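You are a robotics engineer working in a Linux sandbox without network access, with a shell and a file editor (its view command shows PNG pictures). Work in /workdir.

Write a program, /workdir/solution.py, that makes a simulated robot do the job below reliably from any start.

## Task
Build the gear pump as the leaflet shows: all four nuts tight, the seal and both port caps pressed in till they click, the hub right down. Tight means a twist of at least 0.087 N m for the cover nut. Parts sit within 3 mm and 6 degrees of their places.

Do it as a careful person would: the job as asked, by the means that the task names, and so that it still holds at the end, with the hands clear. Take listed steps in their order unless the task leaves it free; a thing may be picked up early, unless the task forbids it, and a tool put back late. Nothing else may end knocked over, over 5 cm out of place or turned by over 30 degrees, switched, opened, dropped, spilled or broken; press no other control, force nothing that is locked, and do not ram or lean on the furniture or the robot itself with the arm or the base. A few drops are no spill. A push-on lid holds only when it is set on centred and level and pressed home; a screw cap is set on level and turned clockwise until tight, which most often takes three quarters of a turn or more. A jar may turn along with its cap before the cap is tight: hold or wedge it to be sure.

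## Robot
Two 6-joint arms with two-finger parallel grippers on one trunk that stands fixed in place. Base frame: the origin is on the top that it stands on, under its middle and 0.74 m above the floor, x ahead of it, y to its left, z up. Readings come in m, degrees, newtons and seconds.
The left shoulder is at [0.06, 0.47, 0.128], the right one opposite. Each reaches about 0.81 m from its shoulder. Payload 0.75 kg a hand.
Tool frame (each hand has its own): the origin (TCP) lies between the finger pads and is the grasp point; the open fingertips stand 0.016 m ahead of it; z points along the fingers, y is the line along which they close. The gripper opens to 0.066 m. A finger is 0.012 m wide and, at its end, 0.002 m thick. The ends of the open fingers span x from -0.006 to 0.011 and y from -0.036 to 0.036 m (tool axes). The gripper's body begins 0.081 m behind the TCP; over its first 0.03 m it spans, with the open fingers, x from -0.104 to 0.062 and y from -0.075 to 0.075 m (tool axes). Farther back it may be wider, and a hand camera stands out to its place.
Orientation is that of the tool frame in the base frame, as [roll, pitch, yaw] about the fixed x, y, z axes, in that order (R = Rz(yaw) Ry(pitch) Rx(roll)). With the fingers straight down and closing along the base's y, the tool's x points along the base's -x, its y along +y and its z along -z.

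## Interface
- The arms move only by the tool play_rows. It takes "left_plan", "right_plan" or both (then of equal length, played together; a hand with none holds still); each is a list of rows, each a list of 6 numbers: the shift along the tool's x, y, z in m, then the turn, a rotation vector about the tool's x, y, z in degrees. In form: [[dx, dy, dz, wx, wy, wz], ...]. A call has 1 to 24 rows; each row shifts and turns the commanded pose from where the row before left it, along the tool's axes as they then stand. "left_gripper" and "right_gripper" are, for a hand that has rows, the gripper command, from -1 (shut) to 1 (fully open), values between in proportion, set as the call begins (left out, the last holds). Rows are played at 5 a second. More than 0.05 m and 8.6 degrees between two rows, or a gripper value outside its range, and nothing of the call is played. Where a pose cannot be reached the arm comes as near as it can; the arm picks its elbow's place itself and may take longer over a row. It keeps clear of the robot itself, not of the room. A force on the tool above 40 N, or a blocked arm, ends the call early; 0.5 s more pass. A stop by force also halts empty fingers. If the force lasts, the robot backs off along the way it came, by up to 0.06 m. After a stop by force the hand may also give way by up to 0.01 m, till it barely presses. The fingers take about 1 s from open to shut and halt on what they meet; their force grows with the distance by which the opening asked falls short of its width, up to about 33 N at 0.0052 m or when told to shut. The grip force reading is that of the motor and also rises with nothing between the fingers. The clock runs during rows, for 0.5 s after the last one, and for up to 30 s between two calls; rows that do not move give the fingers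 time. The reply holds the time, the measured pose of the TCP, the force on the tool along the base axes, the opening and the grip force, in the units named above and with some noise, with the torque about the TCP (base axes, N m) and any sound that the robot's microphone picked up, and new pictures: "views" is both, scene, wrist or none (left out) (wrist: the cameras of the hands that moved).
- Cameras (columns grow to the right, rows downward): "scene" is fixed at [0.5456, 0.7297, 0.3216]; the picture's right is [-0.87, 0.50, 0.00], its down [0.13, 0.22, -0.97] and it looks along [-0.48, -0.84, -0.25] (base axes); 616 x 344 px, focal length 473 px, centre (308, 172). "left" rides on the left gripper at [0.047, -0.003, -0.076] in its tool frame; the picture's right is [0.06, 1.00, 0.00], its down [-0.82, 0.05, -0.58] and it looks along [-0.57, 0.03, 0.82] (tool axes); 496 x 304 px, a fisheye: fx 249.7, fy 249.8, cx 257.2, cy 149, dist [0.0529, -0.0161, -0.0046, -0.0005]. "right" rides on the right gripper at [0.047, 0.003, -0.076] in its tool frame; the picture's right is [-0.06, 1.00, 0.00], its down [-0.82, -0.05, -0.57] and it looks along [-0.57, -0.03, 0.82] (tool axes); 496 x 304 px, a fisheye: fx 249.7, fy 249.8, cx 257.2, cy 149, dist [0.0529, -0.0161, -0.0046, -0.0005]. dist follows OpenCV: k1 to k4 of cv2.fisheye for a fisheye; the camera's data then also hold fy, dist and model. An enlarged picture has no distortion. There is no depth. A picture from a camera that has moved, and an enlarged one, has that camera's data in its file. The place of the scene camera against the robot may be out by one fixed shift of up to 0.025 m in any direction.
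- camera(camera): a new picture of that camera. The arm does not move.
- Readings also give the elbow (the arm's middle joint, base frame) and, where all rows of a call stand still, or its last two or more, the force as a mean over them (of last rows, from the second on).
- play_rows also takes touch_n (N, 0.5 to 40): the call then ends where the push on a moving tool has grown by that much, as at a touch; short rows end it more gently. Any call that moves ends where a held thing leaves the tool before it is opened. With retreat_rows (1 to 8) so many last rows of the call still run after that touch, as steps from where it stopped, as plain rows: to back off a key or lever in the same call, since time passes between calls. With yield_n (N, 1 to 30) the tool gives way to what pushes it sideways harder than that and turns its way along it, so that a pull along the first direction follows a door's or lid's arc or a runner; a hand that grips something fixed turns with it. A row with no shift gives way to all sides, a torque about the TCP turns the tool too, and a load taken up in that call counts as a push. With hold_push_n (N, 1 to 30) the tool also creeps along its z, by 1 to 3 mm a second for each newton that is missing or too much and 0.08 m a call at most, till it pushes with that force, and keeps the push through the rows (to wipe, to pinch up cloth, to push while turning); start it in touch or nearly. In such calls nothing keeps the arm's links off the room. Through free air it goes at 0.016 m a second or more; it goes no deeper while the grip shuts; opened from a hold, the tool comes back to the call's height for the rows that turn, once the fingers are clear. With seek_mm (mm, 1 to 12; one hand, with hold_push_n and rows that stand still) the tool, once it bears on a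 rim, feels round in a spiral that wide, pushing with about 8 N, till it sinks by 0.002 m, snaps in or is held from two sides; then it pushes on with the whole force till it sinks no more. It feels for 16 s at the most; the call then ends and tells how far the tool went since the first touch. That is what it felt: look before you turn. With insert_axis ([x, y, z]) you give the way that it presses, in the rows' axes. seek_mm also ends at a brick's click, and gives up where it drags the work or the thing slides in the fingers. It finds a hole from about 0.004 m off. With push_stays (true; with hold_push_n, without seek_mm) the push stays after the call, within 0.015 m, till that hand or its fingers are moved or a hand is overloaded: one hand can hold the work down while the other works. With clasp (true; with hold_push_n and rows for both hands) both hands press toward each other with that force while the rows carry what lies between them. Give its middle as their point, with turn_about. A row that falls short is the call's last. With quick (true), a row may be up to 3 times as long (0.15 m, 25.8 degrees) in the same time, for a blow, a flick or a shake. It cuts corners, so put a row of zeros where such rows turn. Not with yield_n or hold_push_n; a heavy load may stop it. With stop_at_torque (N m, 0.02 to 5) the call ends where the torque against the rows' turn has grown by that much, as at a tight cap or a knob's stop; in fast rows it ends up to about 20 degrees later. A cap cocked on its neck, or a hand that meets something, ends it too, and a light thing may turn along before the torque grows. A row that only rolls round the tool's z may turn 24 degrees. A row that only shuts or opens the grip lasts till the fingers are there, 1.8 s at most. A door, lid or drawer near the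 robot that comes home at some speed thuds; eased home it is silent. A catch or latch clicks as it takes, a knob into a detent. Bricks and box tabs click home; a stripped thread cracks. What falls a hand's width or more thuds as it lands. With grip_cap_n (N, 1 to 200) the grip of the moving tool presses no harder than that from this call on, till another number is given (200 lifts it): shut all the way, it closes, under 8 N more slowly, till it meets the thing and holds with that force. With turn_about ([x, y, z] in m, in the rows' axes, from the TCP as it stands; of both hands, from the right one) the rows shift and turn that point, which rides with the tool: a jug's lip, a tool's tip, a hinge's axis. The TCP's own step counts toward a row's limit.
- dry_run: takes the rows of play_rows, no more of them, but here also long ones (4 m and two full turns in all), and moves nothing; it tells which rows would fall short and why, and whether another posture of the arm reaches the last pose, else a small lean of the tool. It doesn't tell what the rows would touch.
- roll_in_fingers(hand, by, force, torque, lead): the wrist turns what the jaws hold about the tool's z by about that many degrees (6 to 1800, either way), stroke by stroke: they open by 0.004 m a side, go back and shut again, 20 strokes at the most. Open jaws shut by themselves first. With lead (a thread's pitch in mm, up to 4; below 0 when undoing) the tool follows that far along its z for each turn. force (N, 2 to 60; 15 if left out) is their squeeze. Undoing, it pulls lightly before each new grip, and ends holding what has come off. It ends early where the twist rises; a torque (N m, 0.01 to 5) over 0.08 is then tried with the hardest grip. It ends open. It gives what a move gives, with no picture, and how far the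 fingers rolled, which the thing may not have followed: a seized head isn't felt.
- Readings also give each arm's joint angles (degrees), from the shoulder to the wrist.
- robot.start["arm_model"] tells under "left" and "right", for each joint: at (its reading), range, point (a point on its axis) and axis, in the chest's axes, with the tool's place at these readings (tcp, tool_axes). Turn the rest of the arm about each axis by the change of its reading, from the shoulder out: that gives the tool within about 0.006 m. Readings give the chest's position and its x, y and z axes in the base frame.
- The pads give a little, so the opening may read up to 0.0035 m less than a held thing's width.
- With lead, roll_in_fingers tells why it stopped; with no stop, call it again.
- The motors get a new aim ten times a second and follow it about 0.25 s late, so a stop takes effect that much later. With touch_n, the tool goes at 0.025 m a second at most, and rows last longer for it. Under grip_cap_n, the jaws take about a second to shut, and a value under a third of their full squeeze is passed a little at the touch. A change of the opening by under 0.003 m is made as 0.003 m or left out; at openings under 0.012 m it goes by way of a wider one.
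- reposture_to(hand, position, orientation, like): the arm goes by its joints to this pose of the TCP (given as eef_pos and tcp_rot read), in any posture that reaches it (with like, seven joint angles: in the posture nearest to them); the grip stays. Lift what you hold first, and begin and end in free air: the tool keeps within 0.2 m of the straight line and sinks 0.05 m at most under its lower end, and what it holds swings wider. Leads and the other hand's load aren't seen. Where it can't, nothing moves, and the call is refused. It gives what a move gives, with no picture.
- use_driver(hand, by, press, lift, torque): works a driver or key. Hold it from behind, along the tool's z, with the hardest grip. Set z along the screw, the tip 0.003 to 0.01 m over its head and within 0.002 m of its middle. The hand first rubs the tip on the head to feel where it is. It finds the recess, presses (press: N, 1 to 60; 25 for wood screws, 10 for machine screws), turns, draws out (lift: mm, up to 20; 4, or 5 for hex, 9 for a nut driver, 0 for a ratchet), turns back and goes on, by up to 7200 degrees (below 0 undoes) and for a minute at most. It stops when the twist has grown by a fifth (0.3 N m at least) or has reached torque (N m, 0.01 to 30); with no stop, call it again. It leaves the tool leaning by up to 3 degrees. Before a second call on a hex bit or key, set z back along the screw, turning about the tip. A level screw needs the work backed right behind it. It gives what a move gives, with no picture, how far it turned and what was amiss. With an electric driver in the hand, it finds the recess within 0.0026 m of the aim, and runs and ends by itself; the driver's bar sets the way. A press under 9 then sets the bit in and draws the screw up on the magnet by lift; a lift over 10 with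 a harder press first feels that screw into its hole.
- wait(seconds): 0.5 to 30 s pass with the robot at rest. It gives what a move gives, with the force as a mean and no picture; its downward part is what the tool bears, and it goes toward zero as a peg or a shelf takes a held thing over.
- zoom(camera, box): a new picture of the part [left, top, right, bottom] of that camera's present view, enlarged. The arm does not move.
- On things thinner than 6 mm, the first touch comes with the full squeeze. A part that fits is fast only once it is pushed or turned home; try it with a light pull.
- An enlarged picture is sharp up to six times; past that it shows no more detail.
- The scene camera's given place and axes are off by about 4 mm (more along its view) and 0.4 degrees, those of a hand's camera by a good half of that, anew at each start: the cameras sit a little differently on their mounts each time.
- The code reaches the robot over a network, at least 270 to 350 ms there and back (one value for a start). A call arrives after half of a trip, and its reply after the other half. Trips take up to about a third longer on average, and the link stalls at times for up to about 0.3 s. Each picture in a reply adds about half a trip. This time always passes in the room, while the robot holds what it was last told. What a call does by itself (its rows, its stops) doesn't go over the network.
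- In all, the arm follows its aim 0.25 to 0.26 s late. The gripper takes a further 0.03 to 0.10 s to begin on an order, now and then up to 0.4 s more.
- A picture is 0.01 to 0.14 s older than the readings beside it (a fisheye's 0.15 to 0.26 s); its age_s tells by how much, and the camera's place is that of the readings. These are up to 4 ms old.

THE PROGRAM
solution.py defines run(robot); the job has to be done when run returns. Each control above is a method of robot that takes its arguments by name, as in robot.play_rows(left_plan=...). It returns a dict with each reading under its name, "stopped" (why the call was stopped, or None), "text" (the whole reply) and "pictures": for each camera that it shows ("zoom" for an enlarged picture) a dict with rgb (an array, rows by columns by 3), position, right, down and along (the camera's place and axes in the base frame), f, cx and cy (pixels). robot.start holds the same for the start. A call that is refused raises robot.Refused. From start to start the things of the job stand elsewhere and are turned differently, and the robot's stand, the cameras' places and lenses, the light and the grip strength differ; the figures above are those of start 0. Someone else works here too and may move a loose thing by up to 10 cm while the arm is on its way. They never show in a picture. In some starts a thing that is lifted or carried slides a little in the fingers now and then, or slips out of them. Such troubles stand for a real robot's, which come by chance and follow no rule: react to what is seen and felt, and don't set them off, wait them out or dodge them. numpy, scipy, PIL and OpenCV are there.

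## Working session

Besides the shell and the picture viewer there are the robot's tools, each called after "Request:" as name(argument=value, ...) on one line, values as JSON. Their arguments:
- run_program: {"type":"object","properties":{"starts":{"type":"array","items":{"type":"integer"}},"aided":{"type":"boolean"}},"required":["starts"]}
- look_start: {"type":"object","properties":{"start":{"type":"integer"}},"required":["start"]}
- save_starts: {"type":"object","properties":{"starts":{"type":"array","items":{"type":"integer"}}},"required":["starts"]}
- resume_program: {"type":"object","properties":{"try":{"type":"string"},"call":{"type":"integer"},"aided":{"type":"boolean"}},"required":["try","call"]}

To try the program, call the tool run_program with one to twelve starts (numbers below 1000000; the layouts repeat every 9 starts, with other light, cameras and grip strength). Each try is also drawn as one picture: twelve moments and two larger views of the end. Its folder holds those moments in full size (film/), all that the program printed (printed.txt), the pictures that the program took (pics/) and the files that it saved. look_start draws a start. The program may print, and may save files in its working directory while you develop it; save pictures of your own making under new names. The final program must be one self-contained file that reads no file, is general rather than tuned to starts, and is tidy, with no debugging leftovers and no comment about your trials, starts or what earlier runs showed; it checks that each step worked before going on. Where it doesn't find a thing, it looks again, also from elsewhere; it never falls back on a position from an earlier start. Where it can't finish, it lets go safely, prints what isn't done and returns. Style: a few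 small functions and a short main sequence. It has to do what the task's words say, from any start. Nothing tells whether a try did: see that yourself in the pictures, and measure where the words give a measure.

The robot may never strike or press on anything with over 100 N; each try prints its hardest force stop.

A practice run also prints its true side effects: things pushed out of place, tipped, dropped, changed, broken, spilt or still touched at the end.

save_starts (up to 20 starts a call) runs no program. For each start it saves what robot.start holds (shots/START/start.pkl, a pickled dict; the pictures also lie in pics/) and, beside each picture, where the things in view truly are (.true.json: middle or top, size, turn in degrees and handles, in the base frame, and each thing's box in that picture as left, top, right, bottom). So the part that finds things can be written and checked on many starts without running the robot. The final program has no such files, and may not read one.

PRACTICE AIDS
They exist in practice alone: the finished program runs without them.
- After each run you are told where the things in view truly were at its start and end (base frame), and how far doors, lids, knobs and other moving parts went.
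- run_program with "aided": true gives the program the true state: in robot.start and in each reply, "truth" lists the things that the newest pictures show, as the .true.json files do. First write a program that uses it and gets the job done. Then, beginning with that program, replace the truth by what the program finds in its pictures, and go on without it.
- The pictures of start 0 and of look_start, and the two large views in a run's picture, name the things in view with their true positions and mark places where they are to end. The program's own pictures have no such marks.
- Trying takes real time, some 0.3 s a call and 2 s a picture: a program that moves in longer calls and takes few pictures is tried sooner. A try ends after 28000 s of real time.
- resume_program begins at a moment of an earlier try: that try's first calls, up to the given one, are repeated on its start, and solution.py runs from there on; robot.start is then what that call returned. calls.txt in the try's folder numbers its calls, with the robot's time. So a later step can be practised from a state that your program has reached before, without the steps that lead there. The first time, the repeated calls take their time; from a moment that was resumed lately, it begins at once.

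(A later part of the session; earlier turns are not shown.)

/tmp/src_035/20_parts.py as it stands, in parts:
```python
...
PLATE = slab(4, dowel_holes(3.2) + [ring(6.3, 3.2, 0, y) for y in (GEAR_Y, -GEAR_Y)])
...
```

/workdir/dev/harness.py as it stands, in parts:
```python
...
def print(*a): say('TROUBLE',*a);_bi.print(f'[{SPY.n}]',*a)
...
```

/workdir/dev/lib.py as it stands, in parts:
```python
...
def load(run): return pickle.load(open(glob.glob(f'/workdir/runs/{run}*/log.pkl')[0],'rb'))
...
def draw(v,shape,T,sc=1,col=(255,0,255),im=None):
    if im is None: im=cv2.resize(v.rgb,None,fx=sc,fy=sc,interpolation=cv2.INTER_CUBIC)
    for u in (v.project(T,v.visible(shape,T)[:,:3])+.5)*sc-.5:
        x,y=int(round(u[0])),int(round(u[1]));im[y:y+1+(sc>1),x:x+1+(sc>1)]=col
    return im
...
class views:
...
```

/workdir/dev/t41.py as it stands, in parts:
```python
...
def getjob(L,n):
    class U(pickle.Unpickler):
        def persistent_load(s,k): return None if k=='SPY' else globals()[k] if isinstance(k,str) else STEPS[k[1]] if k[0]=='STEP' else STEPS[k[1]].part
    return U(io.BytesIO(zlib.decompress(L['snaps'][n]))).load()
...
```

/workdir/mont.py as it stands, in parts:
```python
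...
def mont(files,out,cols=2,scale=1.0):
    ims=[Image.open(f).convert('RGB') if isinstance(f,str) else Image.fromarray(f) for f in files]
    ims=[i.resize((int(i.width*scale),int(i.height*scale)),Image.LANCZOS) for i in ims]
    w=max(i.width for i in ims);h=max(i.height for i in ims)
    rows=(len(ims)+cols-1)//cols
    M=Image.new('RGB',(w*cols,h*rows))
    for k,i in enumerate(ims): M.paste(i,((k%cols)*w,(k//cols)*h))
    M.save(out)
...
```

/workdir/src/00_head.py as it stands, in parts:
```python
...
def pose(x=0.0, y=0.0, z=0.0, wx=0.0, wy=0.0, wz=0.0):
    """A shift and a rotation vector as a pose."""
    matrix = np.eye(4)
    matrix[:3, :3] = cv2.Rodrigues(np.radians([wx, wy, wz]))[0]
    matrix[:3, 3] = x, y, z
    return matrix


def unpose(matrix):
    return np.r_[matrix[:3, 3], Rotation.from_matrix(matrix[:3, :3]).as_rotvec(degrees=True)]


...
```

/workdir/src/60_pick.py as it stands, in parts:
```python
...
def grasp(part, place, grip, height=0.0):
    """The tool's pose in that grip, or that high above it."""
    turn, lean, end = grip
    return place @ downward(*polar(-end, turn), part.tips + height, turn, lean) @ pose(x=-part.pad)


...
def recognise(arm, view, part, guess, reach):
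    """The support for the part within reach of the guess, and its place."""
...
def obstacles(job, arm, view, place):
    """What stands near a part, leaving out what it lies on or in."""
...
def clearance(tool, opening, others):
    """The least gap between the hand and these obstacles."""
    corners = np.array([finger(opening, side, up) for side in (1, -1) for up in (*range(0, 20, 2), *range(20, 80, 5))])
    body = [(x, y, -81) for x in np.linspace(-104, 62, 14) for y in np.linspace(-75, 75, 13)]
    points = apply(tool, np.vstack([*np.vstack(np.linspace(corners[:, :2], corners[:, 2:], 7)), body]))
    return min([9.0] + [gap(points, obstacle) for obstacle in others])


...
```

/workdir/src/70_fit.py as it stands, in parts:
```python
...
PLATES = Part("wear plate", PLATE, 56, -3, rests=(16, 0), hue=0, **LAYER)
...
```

Request:
run_program(starts=[600,601,602,603,604,605,606,607,608,609], aided=true)

```text
start 600: the program ran to its end; ended at 184 s after 80 calls; force stops 0; side effects: none; picture: runs/036_start600/film.png
truly, at the start (base frame, m): drive gear middle [0.069, -0.275, 0.045], turned 90.0 degrees; idler gear middle [0.069, -0.21, 0.027], turned 90.0 degrees; dowel pin middle [0.02, -0.242, 0.028], turned 90.0 degrees; wear plate middle [0.176, -0.303, 0.018], turned 96.0 degrees; dowel pin middle [0.02, -0.178, 0.028], turned 90.0 degrees; wear plate middle [0.17, -0.171, 0.018], turned 90.0 degrees; thick washer middle [0.123, 0.171, 0.018], turned 90.0 degrees; thick washer middle [0.123, 0.217, 0.018], turned 90.0 degrees; thick washer middle [0.123, 0.263, 0.018], turned 90.0 degrees; thick washer middle [0.123, 0.309, 0.018], turned 90.0 degrees; gear case middle [0.297, -0.101, 0.01], turned 95.0 degrees; front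 cover middle [0.057, 0.164, 0.01], turned 92.0 degrees; coupling hub middle [-0.006, 0.323, 0.011], turned 129.0 degrees; cover nut middle [0.181, 0.283, 0.013], turned 95.0 degrees; cover nut middle [0.153, 0.295, 0.013], turned 90.0 degrees; shaft seal middle [0.069, -0.146, 0.02], turned 90.0 degrees
truly, at the end (base frame, m): drive gear middle [0.069, -0.275, 0.045], turned 90.0 degrees; idler gear middle [0.069, -0.21, 0.027], turned 90.0 degrees; dowel pin middle [0.02, -0.242, 0.028], turned 90.0 degrees; wear plate middle [0.174, -0.037, 0.011], turned 73.0 degrees; dowel pin middle [0.02, -0.178, 0.028], turned 90.0 degrees; wear plate middle [0.114, 0.015, 0.032], turned 90.0 degrees; thick washer middle [0.123, 0.171, 0.018], turned 90.0 degrees; thick washer middle [0.123, 0.217, 0.018], turned 90.0 degrees; thick washer middle [0.123, 0.263, 0.018], turned 90.0 degrees; thick washer middle [0.123, 0.309, 0.018], turned 90.0 degrees; gear case middle [0.297, -0.101, 0.01], turned 95.0 degrees; front cover middle [0.057, 0.164, 0.01], turned 92.0 degrees; coupling hub middle [-0.006, 0.323, 0.011], turned 129.0 degrees; cover nut middle [0.167, 0.171, 0.021], turned 90.0 degrees; cover nut middle [0.16, 0.231, 0.013], turned 98.0 degrees; cover nut middle [0.181, 0.283, 0.013], turned 95.0 degrees
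[44] dropped; trying again
RECOVERED
calls 80 clock 183.1 real 272

start 601: the program ran to its end; ended at 300 s after 127 calls; force stops 0; side effects: none; picture: runs/036_start601/film.png
truly, at the start (base frame, m): drive gear middle [0.069, -0.275, 0.045], turned 90.0 degrees; idler gear middle [0.069, -0.21, 0.027], turned 90.0 degrees; dowel pin middle [0.02, -0.242, 0.028], turned 90.0 degrees; wear plate middle [0.162, -0.295, 0.018], turned 92.0 degrees; dowel pin middle [0.02, -0.178, 0.028], turned 90.0 degrees; wear plate middle [0.17, -0.171, 0.018], turned 90.0 degrees; thick washer middle [0.123, 0.171, 0.018], turned 90.0 degrees; thick washer middle [0.123, 0.217, 0.018], turned 90.0 degrees; thick washer middle [0.123, 0.263, 0.018], turned 90.0 degrees; thick washer middle [0.123, 0.309, 0.018], turned 90.0 degrees; gear case middle [0.257, -0.138, 0.01], turned 75.0 degrees; front cover middle [-0.006, 0.215, 0.01], turned 106.0 degrees; coupling hub middle [0.074, 0.269, 0.011], turned 90.0 degrees; cover nut middle [0.175, 0.184, 0.013], turned 105.0 degrees; cover nut middle [0.154, 0.213, 0.013], turned 88.0 degrees; cover nut middle [0.178, 0.241, 0.013], turned 91.0 degrees
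truly, at the end (base frame, m): drive gear middle [0.069, -0.275, 0.045], turned 90.0 degrees; idler gear middle [0.069, -0.21, 0.027], turned 90.0 degrees; dowel pin middle [0.02, -0.242, 0.028], turned 90.0 degrees; wear plate middle [0.115, 0.015, 0.032], turned 90.0 degrees; dowel pin middle [0.02, -0.178, 0.028], turned 90.0 degrees; wear plate middle [0.17, -0.171, 0.018], turned 90.0 degrees; thick washer middle [0.123, 0.171, 0.018], turned 90.0 degrees; thick washer middle [0.123, 0.217, 0.018], turned 90.0 degrees; thick washer middle [0.123, 0.263, 0.018], turned 90.0 degrees; thick washer middle [0.123, 0.309, 0.018], turned 90.0 degrees; gear case middle [0.115, 0.015, 0.044], turned 90.0 degrees; front cover middle [-0.006, 0.215, 0.01], turned 106.0 degrees; coupling hub middle [0.074, 0.269, 0.011], turned 90.0 degrees; cover nut middle [0.175, 0.184, 0.013], turned 105.0 degrees; cover nut middle [0.154, 0.213, 0.013], turned 88.0 degrees; cover nut middle [0.178, 0.241, 0.013], turned 91.0 degrees
[86] dropped; trying again
RECOVERED
calls 127 clock 299.2 real 489

start 602: the program ran to its end; ended at 297 s after 124 calls; force stops 0; side effects: none; picture: runs/036_start602/film.png
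truly, at the start (base frame, m): drive gear middle [0.069, -0.275, 0.045], turned 90.0 degrees; idler gear middle [0.069, -0.21, 0.027], turned 90.0 degrees; dowel pin middle [0.02, -0.242, 0.028], turned 90.0 degrees; wear plate middle [0.17, -0.299, 0.018], turned 90.0 degrees; dowel pin middle [0.02, -0.178, 0.028], turned 90.0 degrees; wear plate middle [0.167, -0.169, 0.018], turned 92.0 degrees; thick washer middle [0.123, 0.171, 0.018], turned 90.0 degrees; thick washer middle [0.123, 0.217, 0.018], turned 90.0 degrees; thick washer middle [0.123, 0.263, 0.018], turned 90.0 degrees; thick washer middle [0.123, 0.309, 0.018], turned 90.0 degrees; gear case middle [0.26, -0.227, 0.01], turned 63.0 degrees; front cover middle [0.014, 0.181, 0.01], turned 92.0 degrees; coupling hub middle [0.066, 0.318, 0.011], turned 60.0 degrees; cover nut middle [0.167, 0.171, 0.021], turned 90.0 degrees; cover nut middle [0.169, 0.233, 0.013], turned 88.0 degrees; cover nut middle [0.172, 0.277, 0.013], turned 92.0 degrees
truly, at the end (base frame, m): drive gear middle [0.069, -0.275, 0.045], turned 90.0 degrees; idler gear middle [0.069, -0.21, 0.027], turned 90.0 degrees; dowel pin middle [0.02, -0.242, 0.028], turned 90.0 degrees; wear plate middle [0.114, 0.016, 0.032], turned 90.0 degrees; wear plate middle [0.167, -0.169, 0.018], turned 92.0 degrees; thick washer middle [0.123, 0.171, 0.018], turned 90.0 degrees; thick washer middle [0.123, 0.217, 0.018], turned 90.0 degrees; thick washer middle [0.123, 0.263, 0.018], turned 90.0 degrees; thick washer middle [0.123, 0.309, 0.018], turned 90.0 degrees; gear case middle [0.115, 0.016, 0.044], turned 90.0 degrees; front cover middle [0.014, 0.181, 0.01], turned 92.0 degrees; coupling hub middle [0.066, 0.318, 0.011],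 turned 60.0 degrees; cover nut middle [0.167, 0.171, 0.021], turned 90.0 degrees; cover nut middle [0.169, 0.233, 0.013], turned 88.0 degrees; cover nut middle [0.172, 0.277, 0.013], turned 92.0 degrees; cover nut middle [0.153, 0.304, 0.013], turned 83.0 degrees
[82] dropped; trying again
RECOVERED
calls 124 clock 296.1 real 525

start 603: the program ran to its end; ended at 172 s after 76 calls; force stops 0; side effects: none; picture: runs/036_start603/film.png
truly, at the start (base frame, m): drive gear middle [0.069, -0.275, 0.045], turned 90.0 degrees; idler gear middle [0.069, -0.21, 0.027], turned 90.0 degrees; dowel pin middle [0.02, -0.242, 0.028], turned 90.0 degrees; wear plate middle [0.17, -0.299, 0.018], turned 90.0 degrees; dowel pin middle [0.02, -0.178, 0.028], turned 90.0 degrees; wear plate middle [0.175, -0.166, 0.018], turned 93.0 degrees; thick washer middle [0.123, 0.171, 0.018], turned 90.0 degrees; thick washer middle [0.123, 0.217, 0.018], turned 90.0 degrees; thick washer middle [0.123, 0.263, 0.018], turned 90.0 degrees; thick washer middle [0.123, 0.309, 0.018], turned 90.0 degrees; gear case middle [0.265, -0.132, 0.01], turned 88.0 degrees; front cover middle [0.063, 0.146, 0.01], turned 99.0 degrees; coupling hub middle [0.055, 0.271, 0.011], turned 113.0 degrees; cover nut middle [0.158, 0.177, 0.013], turned 84.0 degrees; cover nut middle [0.18, 0.223, 0.013], turned 81.0 degrees; cover nut middle [0.155, 0.273, 0.013], turned 91.0 degrees
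truly, at the end (base frame, m): drive gear middle [0.069, -0.275, 0.045], turned 90.0 degrees; idler gear middle [0.069, -0.21, 0.027], turned 90.0 degrees; dowel pin middle [0.02, -0.242, 0.028], turned 90.0 degrees; wear plate middle [0.129, -0.081, 0.014], turned 90.0 degrees; dowel pin middle [0.02, -0.178, 0.028], turned 90.0 degrees; wear plate middle [0.115, 0.015, 0.032], turned 90.0 degrees; thick washer middle [0.123, 0.171, 0.018], turned 90.0 degrees; thick washer middle [0.123, 0.217, 0.018], turned 90.0 degrees; thick washer middle [0.123, 0.263, 0.018], turned 90.0 degrees; thick washer middle [0.123, 0.309, 0.018], turned 90.0 degrees; gear case middle [0.265, -0.132, 0.01], turned 88.0 degrees; front cover middle [0.063, 0.146, 0.01], turned 99.0 degrees; coupling hub middle [0.055, 0.271, 0.011], turned 113.0 degrees; cover nut middle [0.158, 0.177, 0.013], turned 84.0 degrees; cover nut middle [0.18, 0.223, 0.013], turned 81.0 degrees; cover nut middle [0.155, 0.273, 0.013], turned 91.0 degrees
[44] dropped; trying again
RECOVERED
calls 76 clock 171.1 real 250

start 604: the program ran to its end; ended at 919 s after 313 calls; force stops 0; side effects: none; picture: runs/036_start604/film.png
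truly, at the start (base frame, m): drive gear middle [0.069, -0.275, 0.045], turned 90.0 degrees; idler gear middle [0.069, -0.21, 0.027], turned 90.0 degrees; dowel pin middle [0.02, -0.242, 0.028], turned 90.0 degrees; wear plate middle [0.174, -0.298, 0.018], turned 89.0 degrees; dowel pin middle [0.02, -0.178, 0.028], turned 90.0 degrees; wear plate middle [0.169, -0.169, 0.018], turned 88.0 degrees; thick washer middle [0.123, 0.171, 0.018], turned 90.0 degrees; thick washer middle [0.123, 0.217, 0.018], turned 90.0 degrees; thick washer middle [0.123, 0.263, 0.018], turned 90.0 degrees; thick washer middle [0.123, 0.309, 0.018], turned 90.0 degrees; gear case middle [0.29, -0.146, 0.01], turned 102.0 degrees; front cover middle [-0.026, 0.144, 0.01], turned 88.0 degrees; coupling hub middle [0.079, 0.271, 0.011], turned 116.0 degrees; cover nut middle [0.139, 0.173, 0.013], turned 98.0 degrees; cover nut middle [0.167, 0.217, 0.021], turned 90.0 degrees; cover nut middle [0.158, 0.243, 0.013], turned 88.0 degrees
truly, at the end (base frame, m): drive gear middle [0.114, 0.001, 0.062], turned 90.0 degrees; idler gear middle [0.069, -0.21, 0.027], turned 90.0 degrees; dowel pin middle [0.02, -0.242, 0.028], turned 90.0 degrees; wear plate middle [0.114, 0.015, 0.032], turned 90.0 degrees; dowel pin middle [0.02, -0.178, 0.028], turned 90.0 degrees; wear plate middle [0.114, 0.015, 0.056], turned 90.0 degrees; thick washer middle [0.123, 0.171, 0.018], turned 90.0 degrees; thick washer middle [0.123, 0.217, 0.018], turned 90.0 degrees; thick washer middle [0.123, 0.263, 0.018], turned 90.0 degrees; thick washer middle [0.123, 0.309, 0.018], turned 90.0 degrees; gear case middle [0.114, 0.015, 0.044], turned 90.0 degrees; front cover middle [0.008, 0.073, 0.028],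 turned 28.0 degrees; coupling hub middle [0.079, 0.271, 0.011], turned 116.0 degrees; cover nut middle [0.139, 0.173, 0.013], turned 98.0 degrees; shaft seal middle [0.069, -0.146, 0.02], turned 90.0 degrees; port cap middle [0.245, -0.01, 0.018], turned 90.0 degrees
[208] dropped; trying again
[233] no front cover could be found and taken; trying again
[258] no front cover could be found and taken; trying again
[283] no front cover could be found and taken; trying again
[308] no front cover could be found and taken; trying again
[313] FAILED the front cover could not be fitted
calls 313 clock 918.5 real 1398

start 605: the program ran to its end; ended at 879 s after 303 calls; force stops 0; side effects: none; picture: runs/036_start605/film.png
truly, at the start (base frame, m): drive gear middle [0.069, -0.275, 0.045], turned 90.0 degrees; idler gear middle [0.069, -0.21, 0.027], turned 90.0 degrees; dowel pin middle [0.02, -0.242, 0.028], turned 90.0 degrees; wear plate middle [0.17, -0.299, 0.018], turned 90.0 degrees; dowel pin middle [0.02, -0.178, 0.028], turned 90.0 degrees; wear plate middle [0.164, -0.168, 0.018], turned 85.0 degrees; thick washer middle [0.123, 0.171, 0.018], turned 90.0 degrees; thick washer middle [0.123, 0.217, 0.018], turned 90.0 degrees; thick washer middle [0.123, 0.263, 0.018], turned 90.0 degrees; thick washer middle [0.123, 0.309, 0.018], turned 90.0 degrees; gear case middle [0.267, -0.21, 0.01], turned 97.0 degrees; front cover middle [-0.014, 0.212, 0.01], turned 118.0 degrees; coupling hub middle [0.074, 0.294, 0.011], turned 80.0 degrees; cover nut middle [0.177, 0.192, 0.013], turned 92.0 degrees; cover nut middle [0.157, 0.235, 0.013], turned 83.0 degrees; cover nut middle [0.171, 0.281, 0.013], turned 104.0 degrees
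truly, at the end (base frame, m): drive gear middle [0.115, 0.002, 0.062], turned 89.0 degrees; idler gear middle [0.069, -0.21, 0.027], turned 90.0 degrees; dowel pin middle [0.02, -0.242, 0.028], turned 90.0 degrees; wear plate middle [0.115, 0.015, 0.032], turned 90.0 degrees; dowel pin middle [0.02, -0.178, 0.028], turned 90.0 degrees; wear plate middle [0.115, 0.015, 0.056], turned 90.0 degrees; thick washer middle [0.123, 0.171, 0.018], turned 90.0 degrees; thick washer middle [0.123, 0.217, 0.018], turned 90.0 degrees; thick washer middle [0.123, 0.263, 0.018], turned 90.0 degrees; thick washer middle [0.123, 0.309, 0.018], turned 90.0 degrees; gear case middle [0.115, 0.015, 0.044], turned 90.0 degrees; front cover middle [0.016, 0.101, 0.01], turned 3.0 degrees; coupling hub middle [0.074, 0.294, 0.011], turned 80.0 degrees; cover nut middle [0.177, 0.192, 0.013], turned 92.0 degrees; cover nut middle [0.157, 0.235, 0.013], turned 83.0 degrees; shaft seal middle [0.069, -0.146, 0.02], turned 90.0 degrees
[198] dropped; trying again
[223] no front cover could be found and taken; trying again
[248] no front cover could be found and taken; trying again
[273] no front cover could be found and taken; trying again
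[298] no front cover could be found and taken; trying again
[303] FAILED the front cover could not be fitted
calls 303 clock 878.2 real 1350

start 606: the program ran to its end; ended at 403 s after 174 calls; force stops 0; side effects: none; picture: runs/036_start606/film.png
truly, at the start (base frame, m): drive gear middle [0.069, -0.275, 0.045], turned 90.0 degrees; idler gear middle [0.069, -0.21, 0.027], turned 90.0 degrees; dowel pin middle [0.02, -0.242, 0.028], turned 90.0 degrees; wear plate middle [0.17, -0.299, 0.018], turned 90.0 degrees; dowel pin middle [0.02, -0.178, 0.028], turned 90.0 degrees; wear plate middle [0.157, -0.184, 0.017], turned 89.0 degrees; thick washer middle [0.123, 0.171, 0.018], turned 90.0 degrees; thick washer middle [0.123, 0.217, 0.018], turned 90.0 degrees; thick washer middle [0.123, 0.263, 0.018], turned 90.0 degrees; thick washer middle [0.123, 0.309, 0.018], turned 90.0 degrees; gear case middle [0.248, -0.118, 0.01], turned 99.0 degrees; front cover middle [-0.039, 0.118, 0.01], turned 65.0 degrees; coupling hub middle [0.081, 0.215, 0.011], turned 98.0 degrees; cover nut middle [0.157, 0.167, 0.013], turned 80.0 degrees; cover nut middle [0.166, 0.232, 0.013], turned -20.0 degrees; cover nut middle [0.171, 0.247, 0.013], turned -34.0 degrees
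truly, at the end (base frame, m): drive gear middle [0.115, 0.002, 0.062], turned 90.0 degrees; idler gear middle [0.069, -0.21, 0.027], turned 90.0 degrees; dowel pin middle [0.02, -0.242, 0.028], turned 90.0 degrees; wear plate middle [0.114, 0.016, 0.032], turned 90.0 degrees; dowel pin middle [0.02, -0.178, 0.028], turned 90.0 degrees; wear plate middle [0.114, 0.015, 0.056], turned 90.0 degrees; thick washer middle [0.123, 0.171, 0.018], turned 90.0 degrees; thick washer middle [0.123, 0.217, 0.018], turned 90.0 degrees; thick washer middle [0.123, 0.263, 0.018], turned 90.0 degrees; thick washer middle [0.123, 0.309, 0.018], turned 90.0 degrees; gear case middle [0.115, 0.016, 0.044], turned 90.0 degrees; front cover middle [-0.039, 0.118, 0.01], turned 65.0 degrees; coupling hub middle [0.081, 0.215, 0.011], turned 98.0 degrees; cover nut middle [0.157, 0.167, 0.013], turned 80.0 degrees; cover nut middle [0.166, 0.232, 0.013], turned -20.0 degrees; cover nut middle [0.171, 0.247, 0.013], turned -34.0 degrees
[141] dropped; trying again
RECOVERED
calls 174 clock 402.8 real 608

start 607: the program ran to its end; ended at 805 s after 294 calls; force stops 0; side effects: none; picture: runs/036_start607/film.png
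truly, at the start (base frame, m): drive gear middle [0.069, -0.275, 0.045], turned 90.0 degrees; idler gear middle [0.069, -0.21, 0.027], turned 90.0 degrees; wear plate middle [0.169, -0.305, 0.018], turned 87.0 degrees; wear plate middle [0.17, -0.171, 0.018], turned 90.0 degrees; thick washer middle [0.123, 0.171, 0.018], turned 90.0 degrees; thick washer middle [0.123, 0.217, 0.018], turned 90.0 degrees; thick washer middle [0.123, 0.263, 0.018], turned 90.0 degrees; thick washer middle [0.123, 0.309, 0.018], turned 90.0 degrees; gear case middle [0.269, -0.094, 0.01], turned 111.0 degrees; front cover middle [0.002, 0.153, 0.01], turned 67.0 degrees; coupling hub middle [0.033, 0.282, 0.011], turned 89.0 degrees; cover nut middle [0.167, 0.171, 0.021], turned 90.0 degrees; cover nut middle [0.181, 0.23, 0.013], turned 84.0 degrees; cover nut middle [0.175, 0.277, 0.013], turned 70.0 degrees; cover nut middle [0.167, 0.309, 0.021], turned 90.0 degrees; shaft seal middle [0.069, -0.146, 0.02], turned 90.0 degrees
truly, at the end (base frame, m): drive gear middle [0.115, 0.002, 0.062], turned 89.0 degrees; idler gear middle [0.069, -0.21, 0.027], turned 90.0 degrees; dowel pin middle [0.02, -0.242, 0.028], turned 90.0 degrees; wear plate middle [0.114, 0.016, 0.032], turned 90.0 degrees; dowel pin middle [0.02, -0.178, 0.028], turned 90.0 degrees; wear plate middle [0.134, -0.15, 0.01], turned -99.0 degrees; thick washer middle [0.123, 0.171, 0.018], turned 90.0 degrees; thick washer middle [0.123, 0.217, 0.018], turned 90.0 degrees; thick washer middle [0.123, 0.263, 0.018], turned 90.0 degrees; thick washer middle [0.123, 0.309, 0.018], turned 90.0 degrees; gear case middle [0.114, 0.015, 0.044], turned 90.0 degrees; front cover middle [0.002, 0.153, 0.01], turned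 67.0 degrees; coupling hub middle [0.033, 0.282, 0.011], turned 89.0 degrees; cover nut middle [0.167, 0.171, 0.021], turned 90.0 degrees; cover nut middle [0.181, 0.23, 0.013], turned 84.0 degrees; cover nut middle [0.175, 0.277, 0.013], turned 70.0 degrees
[141] dropped; trying again
[251] no wear plate could be found and taken; trying again
d, guess, seat) for kind, guess in leads(job, arm, part)):
                                ~~~~^^^^^^^^^^^^^^^^^^^^^^^^^^^^^
  File "solution.py", line 1507, in pick
    if SPY.n>CAP: raise Enough()
                  ^^^^^^^^^^^^^^
<run_path>.Enough

calls 294 clock 804.5 real 1102

start 608: the program ran to its end; ended at 898 s after 304 calls; force stops 0; side effects: none; picture: runs/036_start608/film.png
truly, at the start (base frame, m): drive gear middle [0.069, -0.275, 0.045], turned 90.0 degrees; idler gear middle [0.069, -0.21, 0.027], turned 90.0 degrees; dowel pin middle [0.02, -0.242, 0.028], turned 90.0 degrees; wear plate middle [0.17, -0.299, 0.018], turned 90.0 degrees; dowel pin middle [0.02, -0.178, 0.028], turned 90.0 degrees; wear plate middle [0.179, -0.17, 0.018], turned 92.0 degrees; thick washer middle [0.123, 0.171, 0.018], turned 90.0 degrees; thick washer middle [0.123, 0.217, 0.018], turned 90.0 degrees; thick washer middle [0.123, 0.263, 0.018], turned 90.0 degrees; thick washer middle [0.123, 0.309, 0.018], turned 90.0 degrees; gear case middle [0.274, -0.197, 0.01], turned 96.0 degrees; front cover middle [0.012, 0.148, 0.01], turned 69.0 degrees; coupling hub middle [0.001, 0.334, 0.011], turned 100.0 degrees; cover nut middle [0.158, 0.178, 0.013], turned 104.0 degrees; cover nut middle [0.172, 0.23, 0.013], turned 78.0 degrees; cover nut middle [0.158, 0.259, 0.013], turned 84.0 degrees
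truly, at the end (base frame, m): drive gear middle [0.115, 0.001, 0.062], turned 90.0 degrees; idler gear middle [0.069, -0.21, 0.027], turned 90.0 degrees; dowel pin middle [0.02, -0.242, 0.028], turned 90.0 degrees; wear plate middle [0.115, 0.015, 0.032], turned 90.0 degrees; dowel pin middle [0.02, -0.178, 0.028], turned 90.0 degrees; wear plate middle [0.115, 0.015, 0.056], turned 90.0 degrees; thick washer middle [0.123, 0.171, 0.018], turned 90.0 degrees; thick washer middle [0.123, 0.217, 0.018], turned 90.0 degrees; thick washer middle [0.123, 0.263, 0.018], turned 90.0 degrees; thick washer middle [0.123, 0.309, 0.018], turned 90.0 degrees; gear case middle [0.115, 0.015, 0.044], turned 90.0 degrees; front cover middle [0.046, 0.215, 0.01], turned -19.0 degrees; coupling hub middle [0.001, 0.334, 0.011], turned 100.0 degrees; cover nut middle [0.158, 0.178, 0.013], turned 104.0 degrees; cover nut middle [0.172, 0.23, 0.013], turned 78.0 degrees; cover nut middle [0.158, 0.259, 0.013], turned 84.0 degrees
[199] dropped; trying again
[224] no front cover could be found and taken; trying again
[249] no front cover could be found and taken; trying again
[274] no front cover could be found and taken; trying again
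[299] no front cover could be found and taken; trying again
[304] FAILED the front cover could not be fitted
calls 304 clock 897.5 real 1268

start 609: the program ran to its end; ended at 735 s after 292 calls; force stops 0; side effects: none; picture: runs/036_start609/film.png
truly, at the start (base frame, m): drive gear middle [0.069, -0.275, 0.045], turned 90.0 degrees; idler gear middle [0.069, -0.21, 0.027], turned 90.0 degrees; dowel pin middle [0.02, -0.242, 0.028], turned 90.0 degrees; wear plate middle [0.176, -0.303, 0.018], turned 96.0 degrees; dowel pin middle [0.02, -0.178, 0.028], turned 90.0 degrees; wear plate middle [0.17, -0.171, 0.018], turned 90.0 degrees; thick washer middle [0.123, 0.171, 0.018], turned 90.0 degrees; thick washer middle [0.123, 0.217, 0.018], turned 90.0 degrees; thick washer middle [0.123, 0.263, 0.018], turned 90.0 degrees; thick washer middle [0.123, 0.309, 0.018], turned 90.0 degrees; gear case middle [0.297, -0.101, 0.01], turned 95.0 degrees; front cover middle [0.057, 0.164, 0.01], turned 92.0 degrees; coupling hub middle [-0.006, 0.323, 0.011], turned 129.0 degrees; cover nut middle [0.167, 0.171, 0.021], turned 90.0 degrees; cover nut middle [0.16, 0.231, 0.013], turned 98.0 degrees; cover nut middle [0.181, 0.283, 0.013], turned 95.0 degrees
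truly, at the end (base frame, m): drive gear middle [0.114, 0.002, 0.062], turned 90.0 degrees; idler gear middle [0.069, -0.21, 0.027], turned 90.0 degrees; dowel pin middle [0.02, -0.242, 0.028], turned 90.0 degrees; wear plate middle [0.114, 0.016, 0.032], turned 90.0 degrees; dowel pin middle [0.02, -0.178, 0.028], turned 90.0 degrees; wear plate middle [0.171, -0.012, 0.012], turned 90.0 degrees; thick washer middle [0.123, 0.171, 0.018], turned 90.0 degrees; thick washer middle [0.123, 0.217, 0.018], turned 90.0 degrees; thick washer middle [0.123, 0.263, 0.018], turned 90.0 degrees; thick washer middle [0.123, 0.309, 0.018], turned 90.0 degrees; gear case middle [0.114, 0.016, 0.044], turned 90.0 degrees; front cover middle [0.057, 0.164, 0.01], turned 92.0 degrees; coupling hub middle [-0.006, 0.323, 0.011], turned 129.0 degrees; cover nut middle [0.167, 0.171, 0.021], turned 90.0 degrees; cover nut middle [0.16, 0.231, 0.013], turned 98.0 degrees; cover nut middle [0.181, 0.283, 0.013], turned 95.0 degrees
[140] dropped; trying again
d, guess, seat) for kind, guess in leads(job, arm, part)):
                                ~~~~^^^^^^^^^^^^^^^^^^^^^^^^^^^^^
  File "solution.py", line 1507, in pick
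    if SPY.n>CAP: raise Enough()
                  ^^^^^^^^^^^^^^
<run_path>.Enough

calls 292 clock 734.0 real 1136
```

```bash
cd /workdir; for s in 600 601 602 603 604 605 606 607 608 609; do echo "== $s"; grep -E "^(DROP|TRUE|PLAN)" runs/036_start$s/trace.txt | cut -c1-220; awk '/^DROP/{d=1} d && /SPOT|GRIP|PICK/' runs/036_start$s/trace.txt | head -7 | cut -c1-140; done
```

```text
== 600
PLAN [2]
DROP at [ 16. -85.  89.]
TRUE [('wear plate', (55.0, -186.0, 18.0), 0), ('wear plate', (59.0, -52.0, 11.0), 161)]
  SPOT PLATE [129. -71.] [[167.0, -172.0, 16.0], [171.0, -37.0, 9.0]] cpu 3.41
  GRIP wear plate (270, 0, 0) clear 9.0 cpu 0.03
  GRIP wear plate (270, 0, 0) clear 9.0 cpu 0.04
  PICK wear plate True
== 601
PLAN [3]
DROP at [ 15. -26.  85.]
TRUE [('gear case', (16.0, -26.0, 44.0), 1)]
  SPOT CASE [126.  -9.] [[126.0, -9.0, 34.0]] cpu 3.71
  GRIP gear case (90, 0, 0) clear 9.0 cpu 0.03
  GRIP gear case (90, -14, 0) clear 4.23 cpu 0.04
  PICK gear case True
== 602
PLAN [3]
DROP at [ 46. -77.  86.]
TRUE [('gear case', (67.0, -80.0, 14.0), 10)]
  SPOT CASE [167. -57.] [[188.0, -62.0, 7.0]] cpu 2.87
  GRIP gear case (90, 0, 0) clear 9.0 cpu 0.03
  GRIP gear case (90, 0, 0) clear 6.83 cpu 0.05
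  PICK gear case True
== 603
PLAN [2]
DROP at [ 15. -87.  91.]
TRUE [('wear plate', (14.0, -96.0, 14.0), 8), ('wear plate', (60.0, -181.0, 18.0), 0)]
  SPOT PLATE [119. -66.] [[165.0, -158.0, 15.0], [120.0, -74.0, 18.0]] cpu 2.07
  GRIP wear plate (270, 0, 0) clear 9.0 cpu 0.03
  GRIP wear plate (270, 0, 0) clear 9.0 cpu 0.04
  PICK wear plate True
== 604
PLAN [7]
DROP at [-15.  69.  96.]
TRUE [('cover nut', (24.0, 158.0, 13.0), 180), ('cover nut', (43.0, 228.0, 13.0), 0), ('cover nut', (52.0, 202.0, 21.0), 0), ('front cover', (-107.0, 58.0, 28.0), 90)]
  SPOT COVER [91. 81.] [] cpu 4.89
  SPOT COVER [140 280] [] cpu 5.06
  SPOT COVER [140 120] [] cpu 4.87
  SPOT COVER [140 -20] [] cpu 4.97
  SPOT COVER [ 20 200] [] cpu 4.9
  SPOT COVER [20 70] [] cpu 4.98
  SPOT COVER [280 230] [] cpu 4.98
== 605
PLAN [7]
DROP at [-9. 68. 99.]
TRUE [('cover nut', (42.0, 220.0, 13.0), 0), ('cover nut', (56.0, 266.0, 13.0), 0), ('cover nut', (62.0, 177.0, 13.0), 0), ('front cover', (-99.0, 86.0, 10.0), 180)]
  SPOT COVER [112.  86.] [] cpu 4.87
  SPOT COVER [140 280] [] cpu 4.76
  SPOT COVER [140 120] [] cpu 4.86
  SPOT COVER [140 -20] [] cpu 4.79
  SPOT COVER [ 20 200] [] cpu 4.95
  SPOT COVER [20 70] [] cpu 5.19
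  SPOT COVER [280 230] [] cpu 4.94
== 606
PLAN [6]
DROP at [ 23. -94.  96.]
TRUE [('wear plate', (-1.0, 1.0, 32.0), 0), ('wear plate', (14.0, -104.0, 9.0), 1)]
  SPOT PLATE [131. -81.] [[122.0, -91.0, 7.0]] cpu 3.39
  GRIP wear plate (270, 0, 0) clear 9.0 cpu 0.03
  GRIP wear plate (270, 0, 0) clear 9.0 cpu 0.05
  PICK wear plate True
== 607
PLAN [6]
DROP at [  6. -32.  99.]
TRUE [('wear plate', (-1.0, 1.0, 32.0), 0), ('wear plate', (19.0, -165.0, 10.0), 162)]
  SPOT PLATE [128. -22.] [] cpu 4.67
  SPOT PLATE [ 140 -280] [[138.0, -157.0, 11.0], [138.0, -152.0, 5.0]] cpu 4.8
  GRIP wear plate (90, 0, 0) clear 9.0 cpu 0.03
  GRIP wear plate None clear None cpu 0.03
  PICK wear plate False
  GRIP wear plate (90, 0, 0) clear 9.0 cpu 0.03
  GRIP wear plate None clear None cpu 0.03
== 608
PLAN [7]
DROP at [ -5.  31. 100.]
TRUE [('cover nut', (43.0, 163.0, 13.0), 0), ('cover nut', (43.0, 244.0, 13.0), 0), ('cover nut', (57.0, 215.0, 13.0), 0), ('cover nut', (62.0, 294.0, 13.0), 0), ('front cover', (-69.0, 200.0, 10.0), 180)]
  SPOT COVER [101.  44.] [] cpu 4.78
  SPOT COVER [140 280] [] cpu 4.7
  SPOT COVER [140 120] [] cpu 4.95
  SPOT COVER [140 -20] [] cpu 5.06
  SPOT COVER [ 20 200] [] cpu 5.04
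  SPOT COVER [20 70] [] cpu 4.88
  SPOT COVER [280 230] [] cpu 4.72
== 609
PLAN [6]
DROP at [ 16. -73.  99.]
TRUE [('wear plate', (-1.0, 1.0, 32.0), 0), ('wear plate', (56.0, -27.0, 12.0), 22)]
  SPOT PLATE [129. -61.] [[168.0, -13.0, 8.0]] cpu 4.8
  GRIP wear plate (90, 0, 0) clear 9.0 cpu 0.03
  GRIP wear plate None clear None cpu 0.03
  PICK wear plate False
  SPOT PLATE [129. -61.] [[168.0, -13.0, 8.0]] cpu 4.8
  GRIP wear plate (90, 0, 0) clear 9.0 cpu 0.03
  GRIP wear plate None clear None cpu 0.03
```

```bash
cd /workdir/dev; cat t41.py | head -30; cat a3.py; grep -n "SNAP\|DROP" ../runs/036_start609/trace.txt | tail -2;  grep -n "SNAP\|DROP" ../runs/036_start607/trace.txt | tail -2; awk '/^DROP/{d=1} d' ../runs/036_start609/trace.txt | grep -E "look|GRIP" | head -8; awk '/^DROP/{d=1} d' ../runs/036_start607/trace.txt | grep -E "look|GRIP" | head -9
```

```text
from lib import *
import io,zlib,re
def getjob(L,n):
    class U(pickle.Unpickler):
        def persistent_load(s,k): return None if k=='SPY' else globals()[k] if isinstance(k,str) else STEPS[k[1]] if k[0]=='STEP' else STEPS[k[1]].part
    return U(io.BytesIO(zlib.decompress(L['snaps'][n]))).load()
if __name__=='__main__':
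  for run in sys.argv[1:]:
    L=load(run);ns=sorted(L['snaps']);R={e['n']:e for e in L['log']};looks={e['n']:e for e in L['ev'] if e['ev']=='look'};o=[]
    for k,(a,b) in enumerate(zip(ns,ns[1:]+[10**6])):
        job=getjob(L,a);step=STEPS[k];part=step.part;arm=job.arms[step.side];arm.bumps=[];arm.reaches=lambda *a:True
        c=[e for e in L['ev'] if e['ev']=='fit' and a<e['n']<b and globals()[e['shape']] is part.shape and e['opening']<60 or 0]
        c=[e for e in L['ev'] if e['ev']=='fit' and a<e['n']<b and globals()[e['shape']] is part.shape and (e['opening']<60 or part.large) and not on_fixture(arm,e['place']) and e['tool'][2,3]<130]
        if not c: continue
        e=c[-1] if k!=19 else c[0];l=looks[e['n']];v=View(R[e['n']]['r']['pictures']['zoom'],l['q'],fingers(l['opening'])[1],[]);v.camera,v.tool=l['camera'],l['tool']
        op=min(part.width + (7 if 9 < part.width < 11 else 12), OPEN);ob=obstacles(job,arm,v,e['place']);t=time.time()
        g=choose_grip(arm,part,e['place'],job.seat(arm,step),op,ob)
        o.append(f"{k}:{g and (g[0],g[1])}{g and round(clearance(grasp(part,e['place'],g),op,ob),1)}"+('' if coloured(v,part,e['place']) else 'COL')+(f' t{time.time()-t:.1f}' if time.time()-t>1 else ''))
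    print(run,' '.join(o).replace(', ',','))
from lib import *
L=load(sys.argv[1]);sheet(L,[int(a) for a in sys.argv[3:]],4,int(sys.argv[2]))
286:SNAP 120
313:DROP at [ 16. -73.  99.]
286:SNAP 122
313:DROP at [  6. -32.  99.]
  143 look f537
  145 look f542
  147 look f387
  GRIP wear plate (90, 0, 0) clear 9.0 cpu 0.03
  150 look f631
  GRIP wear plate None clear None cpu 0.03
  152 look f388
  GRIP wear plate (90, 0, 0) clear 9.0 cpu 0.03
  144 look f556
  146 look f550
  148 look f388
  150 look f387
  GRIP wear plate (90, 0, 0) clear 9.0 cpu 0.03
  153 look f434
  GRIP wear plate None clear None cpu 0.03
  GRIP wear plate (90, 0, 0) clear 9.0 cpu 0.03
  156 look f426
```

```bash
cd /workdir/dev; cat > t60.py <<'E'
from t41 import *
ims=[]
for run,snapn,n in ('036_start609',120,150),('036_start607',122,153):
    L=load(run);job=getjob(L,snapn);arm=job.arms['right'];arm.bumps=[];V=views(L);v=V[n]
    _,place=recognise(arm,v,PLATES,v.at@pose(z=-2),10);print(run,_,unpose(place))
    ob=obstacles(job,arm,v,place)
    for end in 0,22,-22,30,-30,36,-36:
        print(end,[[round(clearance(grasp(PLATES,place,(t,l,end)),66,ob),1) for l in (0,-14,14,-26,26)] for t in (90,)])
    ims.append(draw(v,PLATE,place))
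mont(ims,'/tmp/a.png',2)
E
python3 t60.py
```

```text
036_start609 0.9419979238760173 [166.69 -13.81   9.76  33.75  -1.29 175.65]
0 [[np.float64(-6.0), np.float64(-6.0), np.float64(-6.0), np.float64(-6.0), np.float64(-6.0)]]
22 [[np.float64(-6.0), np.float64(-6.0), np.float64(-6.0), np.float64(-6.0), np.float64(-6.0)]]
-22 [[np.float64(-6.0), np.float64(-6.0), np.float64(-6.0), np.float64(-6.0), np.float64(-6.0)]]
30 [[np.float64(-6.0), np.float64(-6.0), np.float64(-6.0), np.float64(-6.0), np.float64(-6.0)]]
-30 [[np.float64(-6.0), np.float64(-6.0), np.float64(-6.0), np.float64(-6.0), np.float64(-6.0)]]
36 [[np.float64(-6.0), np.float64(-6.0), np.float64(-6.0), np.float64(-6.0), np.float64(-6.0)]]
-36 [[np.float64(-6.0), np.float64(-6.0), np.float64(-4.0), np.float64(-6.0), np.float64(-3.9)]]
036_start607 0.9554756992802106 [ 139.23 -157.16    9.09  -27.68    2.6   167.08]
0 [[np.float64(-6.0), np.float64(-6.0), np.float64(-6.0), np.float64(-6.0), np.float64(-6.0)]]
22 [[np.float64(-6.0), np.float64(-6.0), np.float64(-6.0), np.float64(-6.0), np.float64(-8.2)]]
-22 [[np.float64(-6.0), np.float64(-6.0), np.float64(-6.0), np.float64(-6.3), np.float64(-6.0)]]
30 [[np.float64(-6.0), np.float64(-6.0), np.float64(-6.0), np.float64(-6.0), np.float64(-10.5)]]
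-30 [[np.float64(-6.0), np.float64(-8.6), np.float64(-6.0), np.float64(-8.8), np.float64(-8.0)]]
36 [[np.float64(-6.0), np.float64(-6.0), np.float64(-6.0), np.float64(-6.0), np.float64(-6.0)]]
-36 [[np.float64(-6.0), np.float64(-8.4), np.float64(-6.0), np.float64(-9.6), np.float64(-8.9)]]
```

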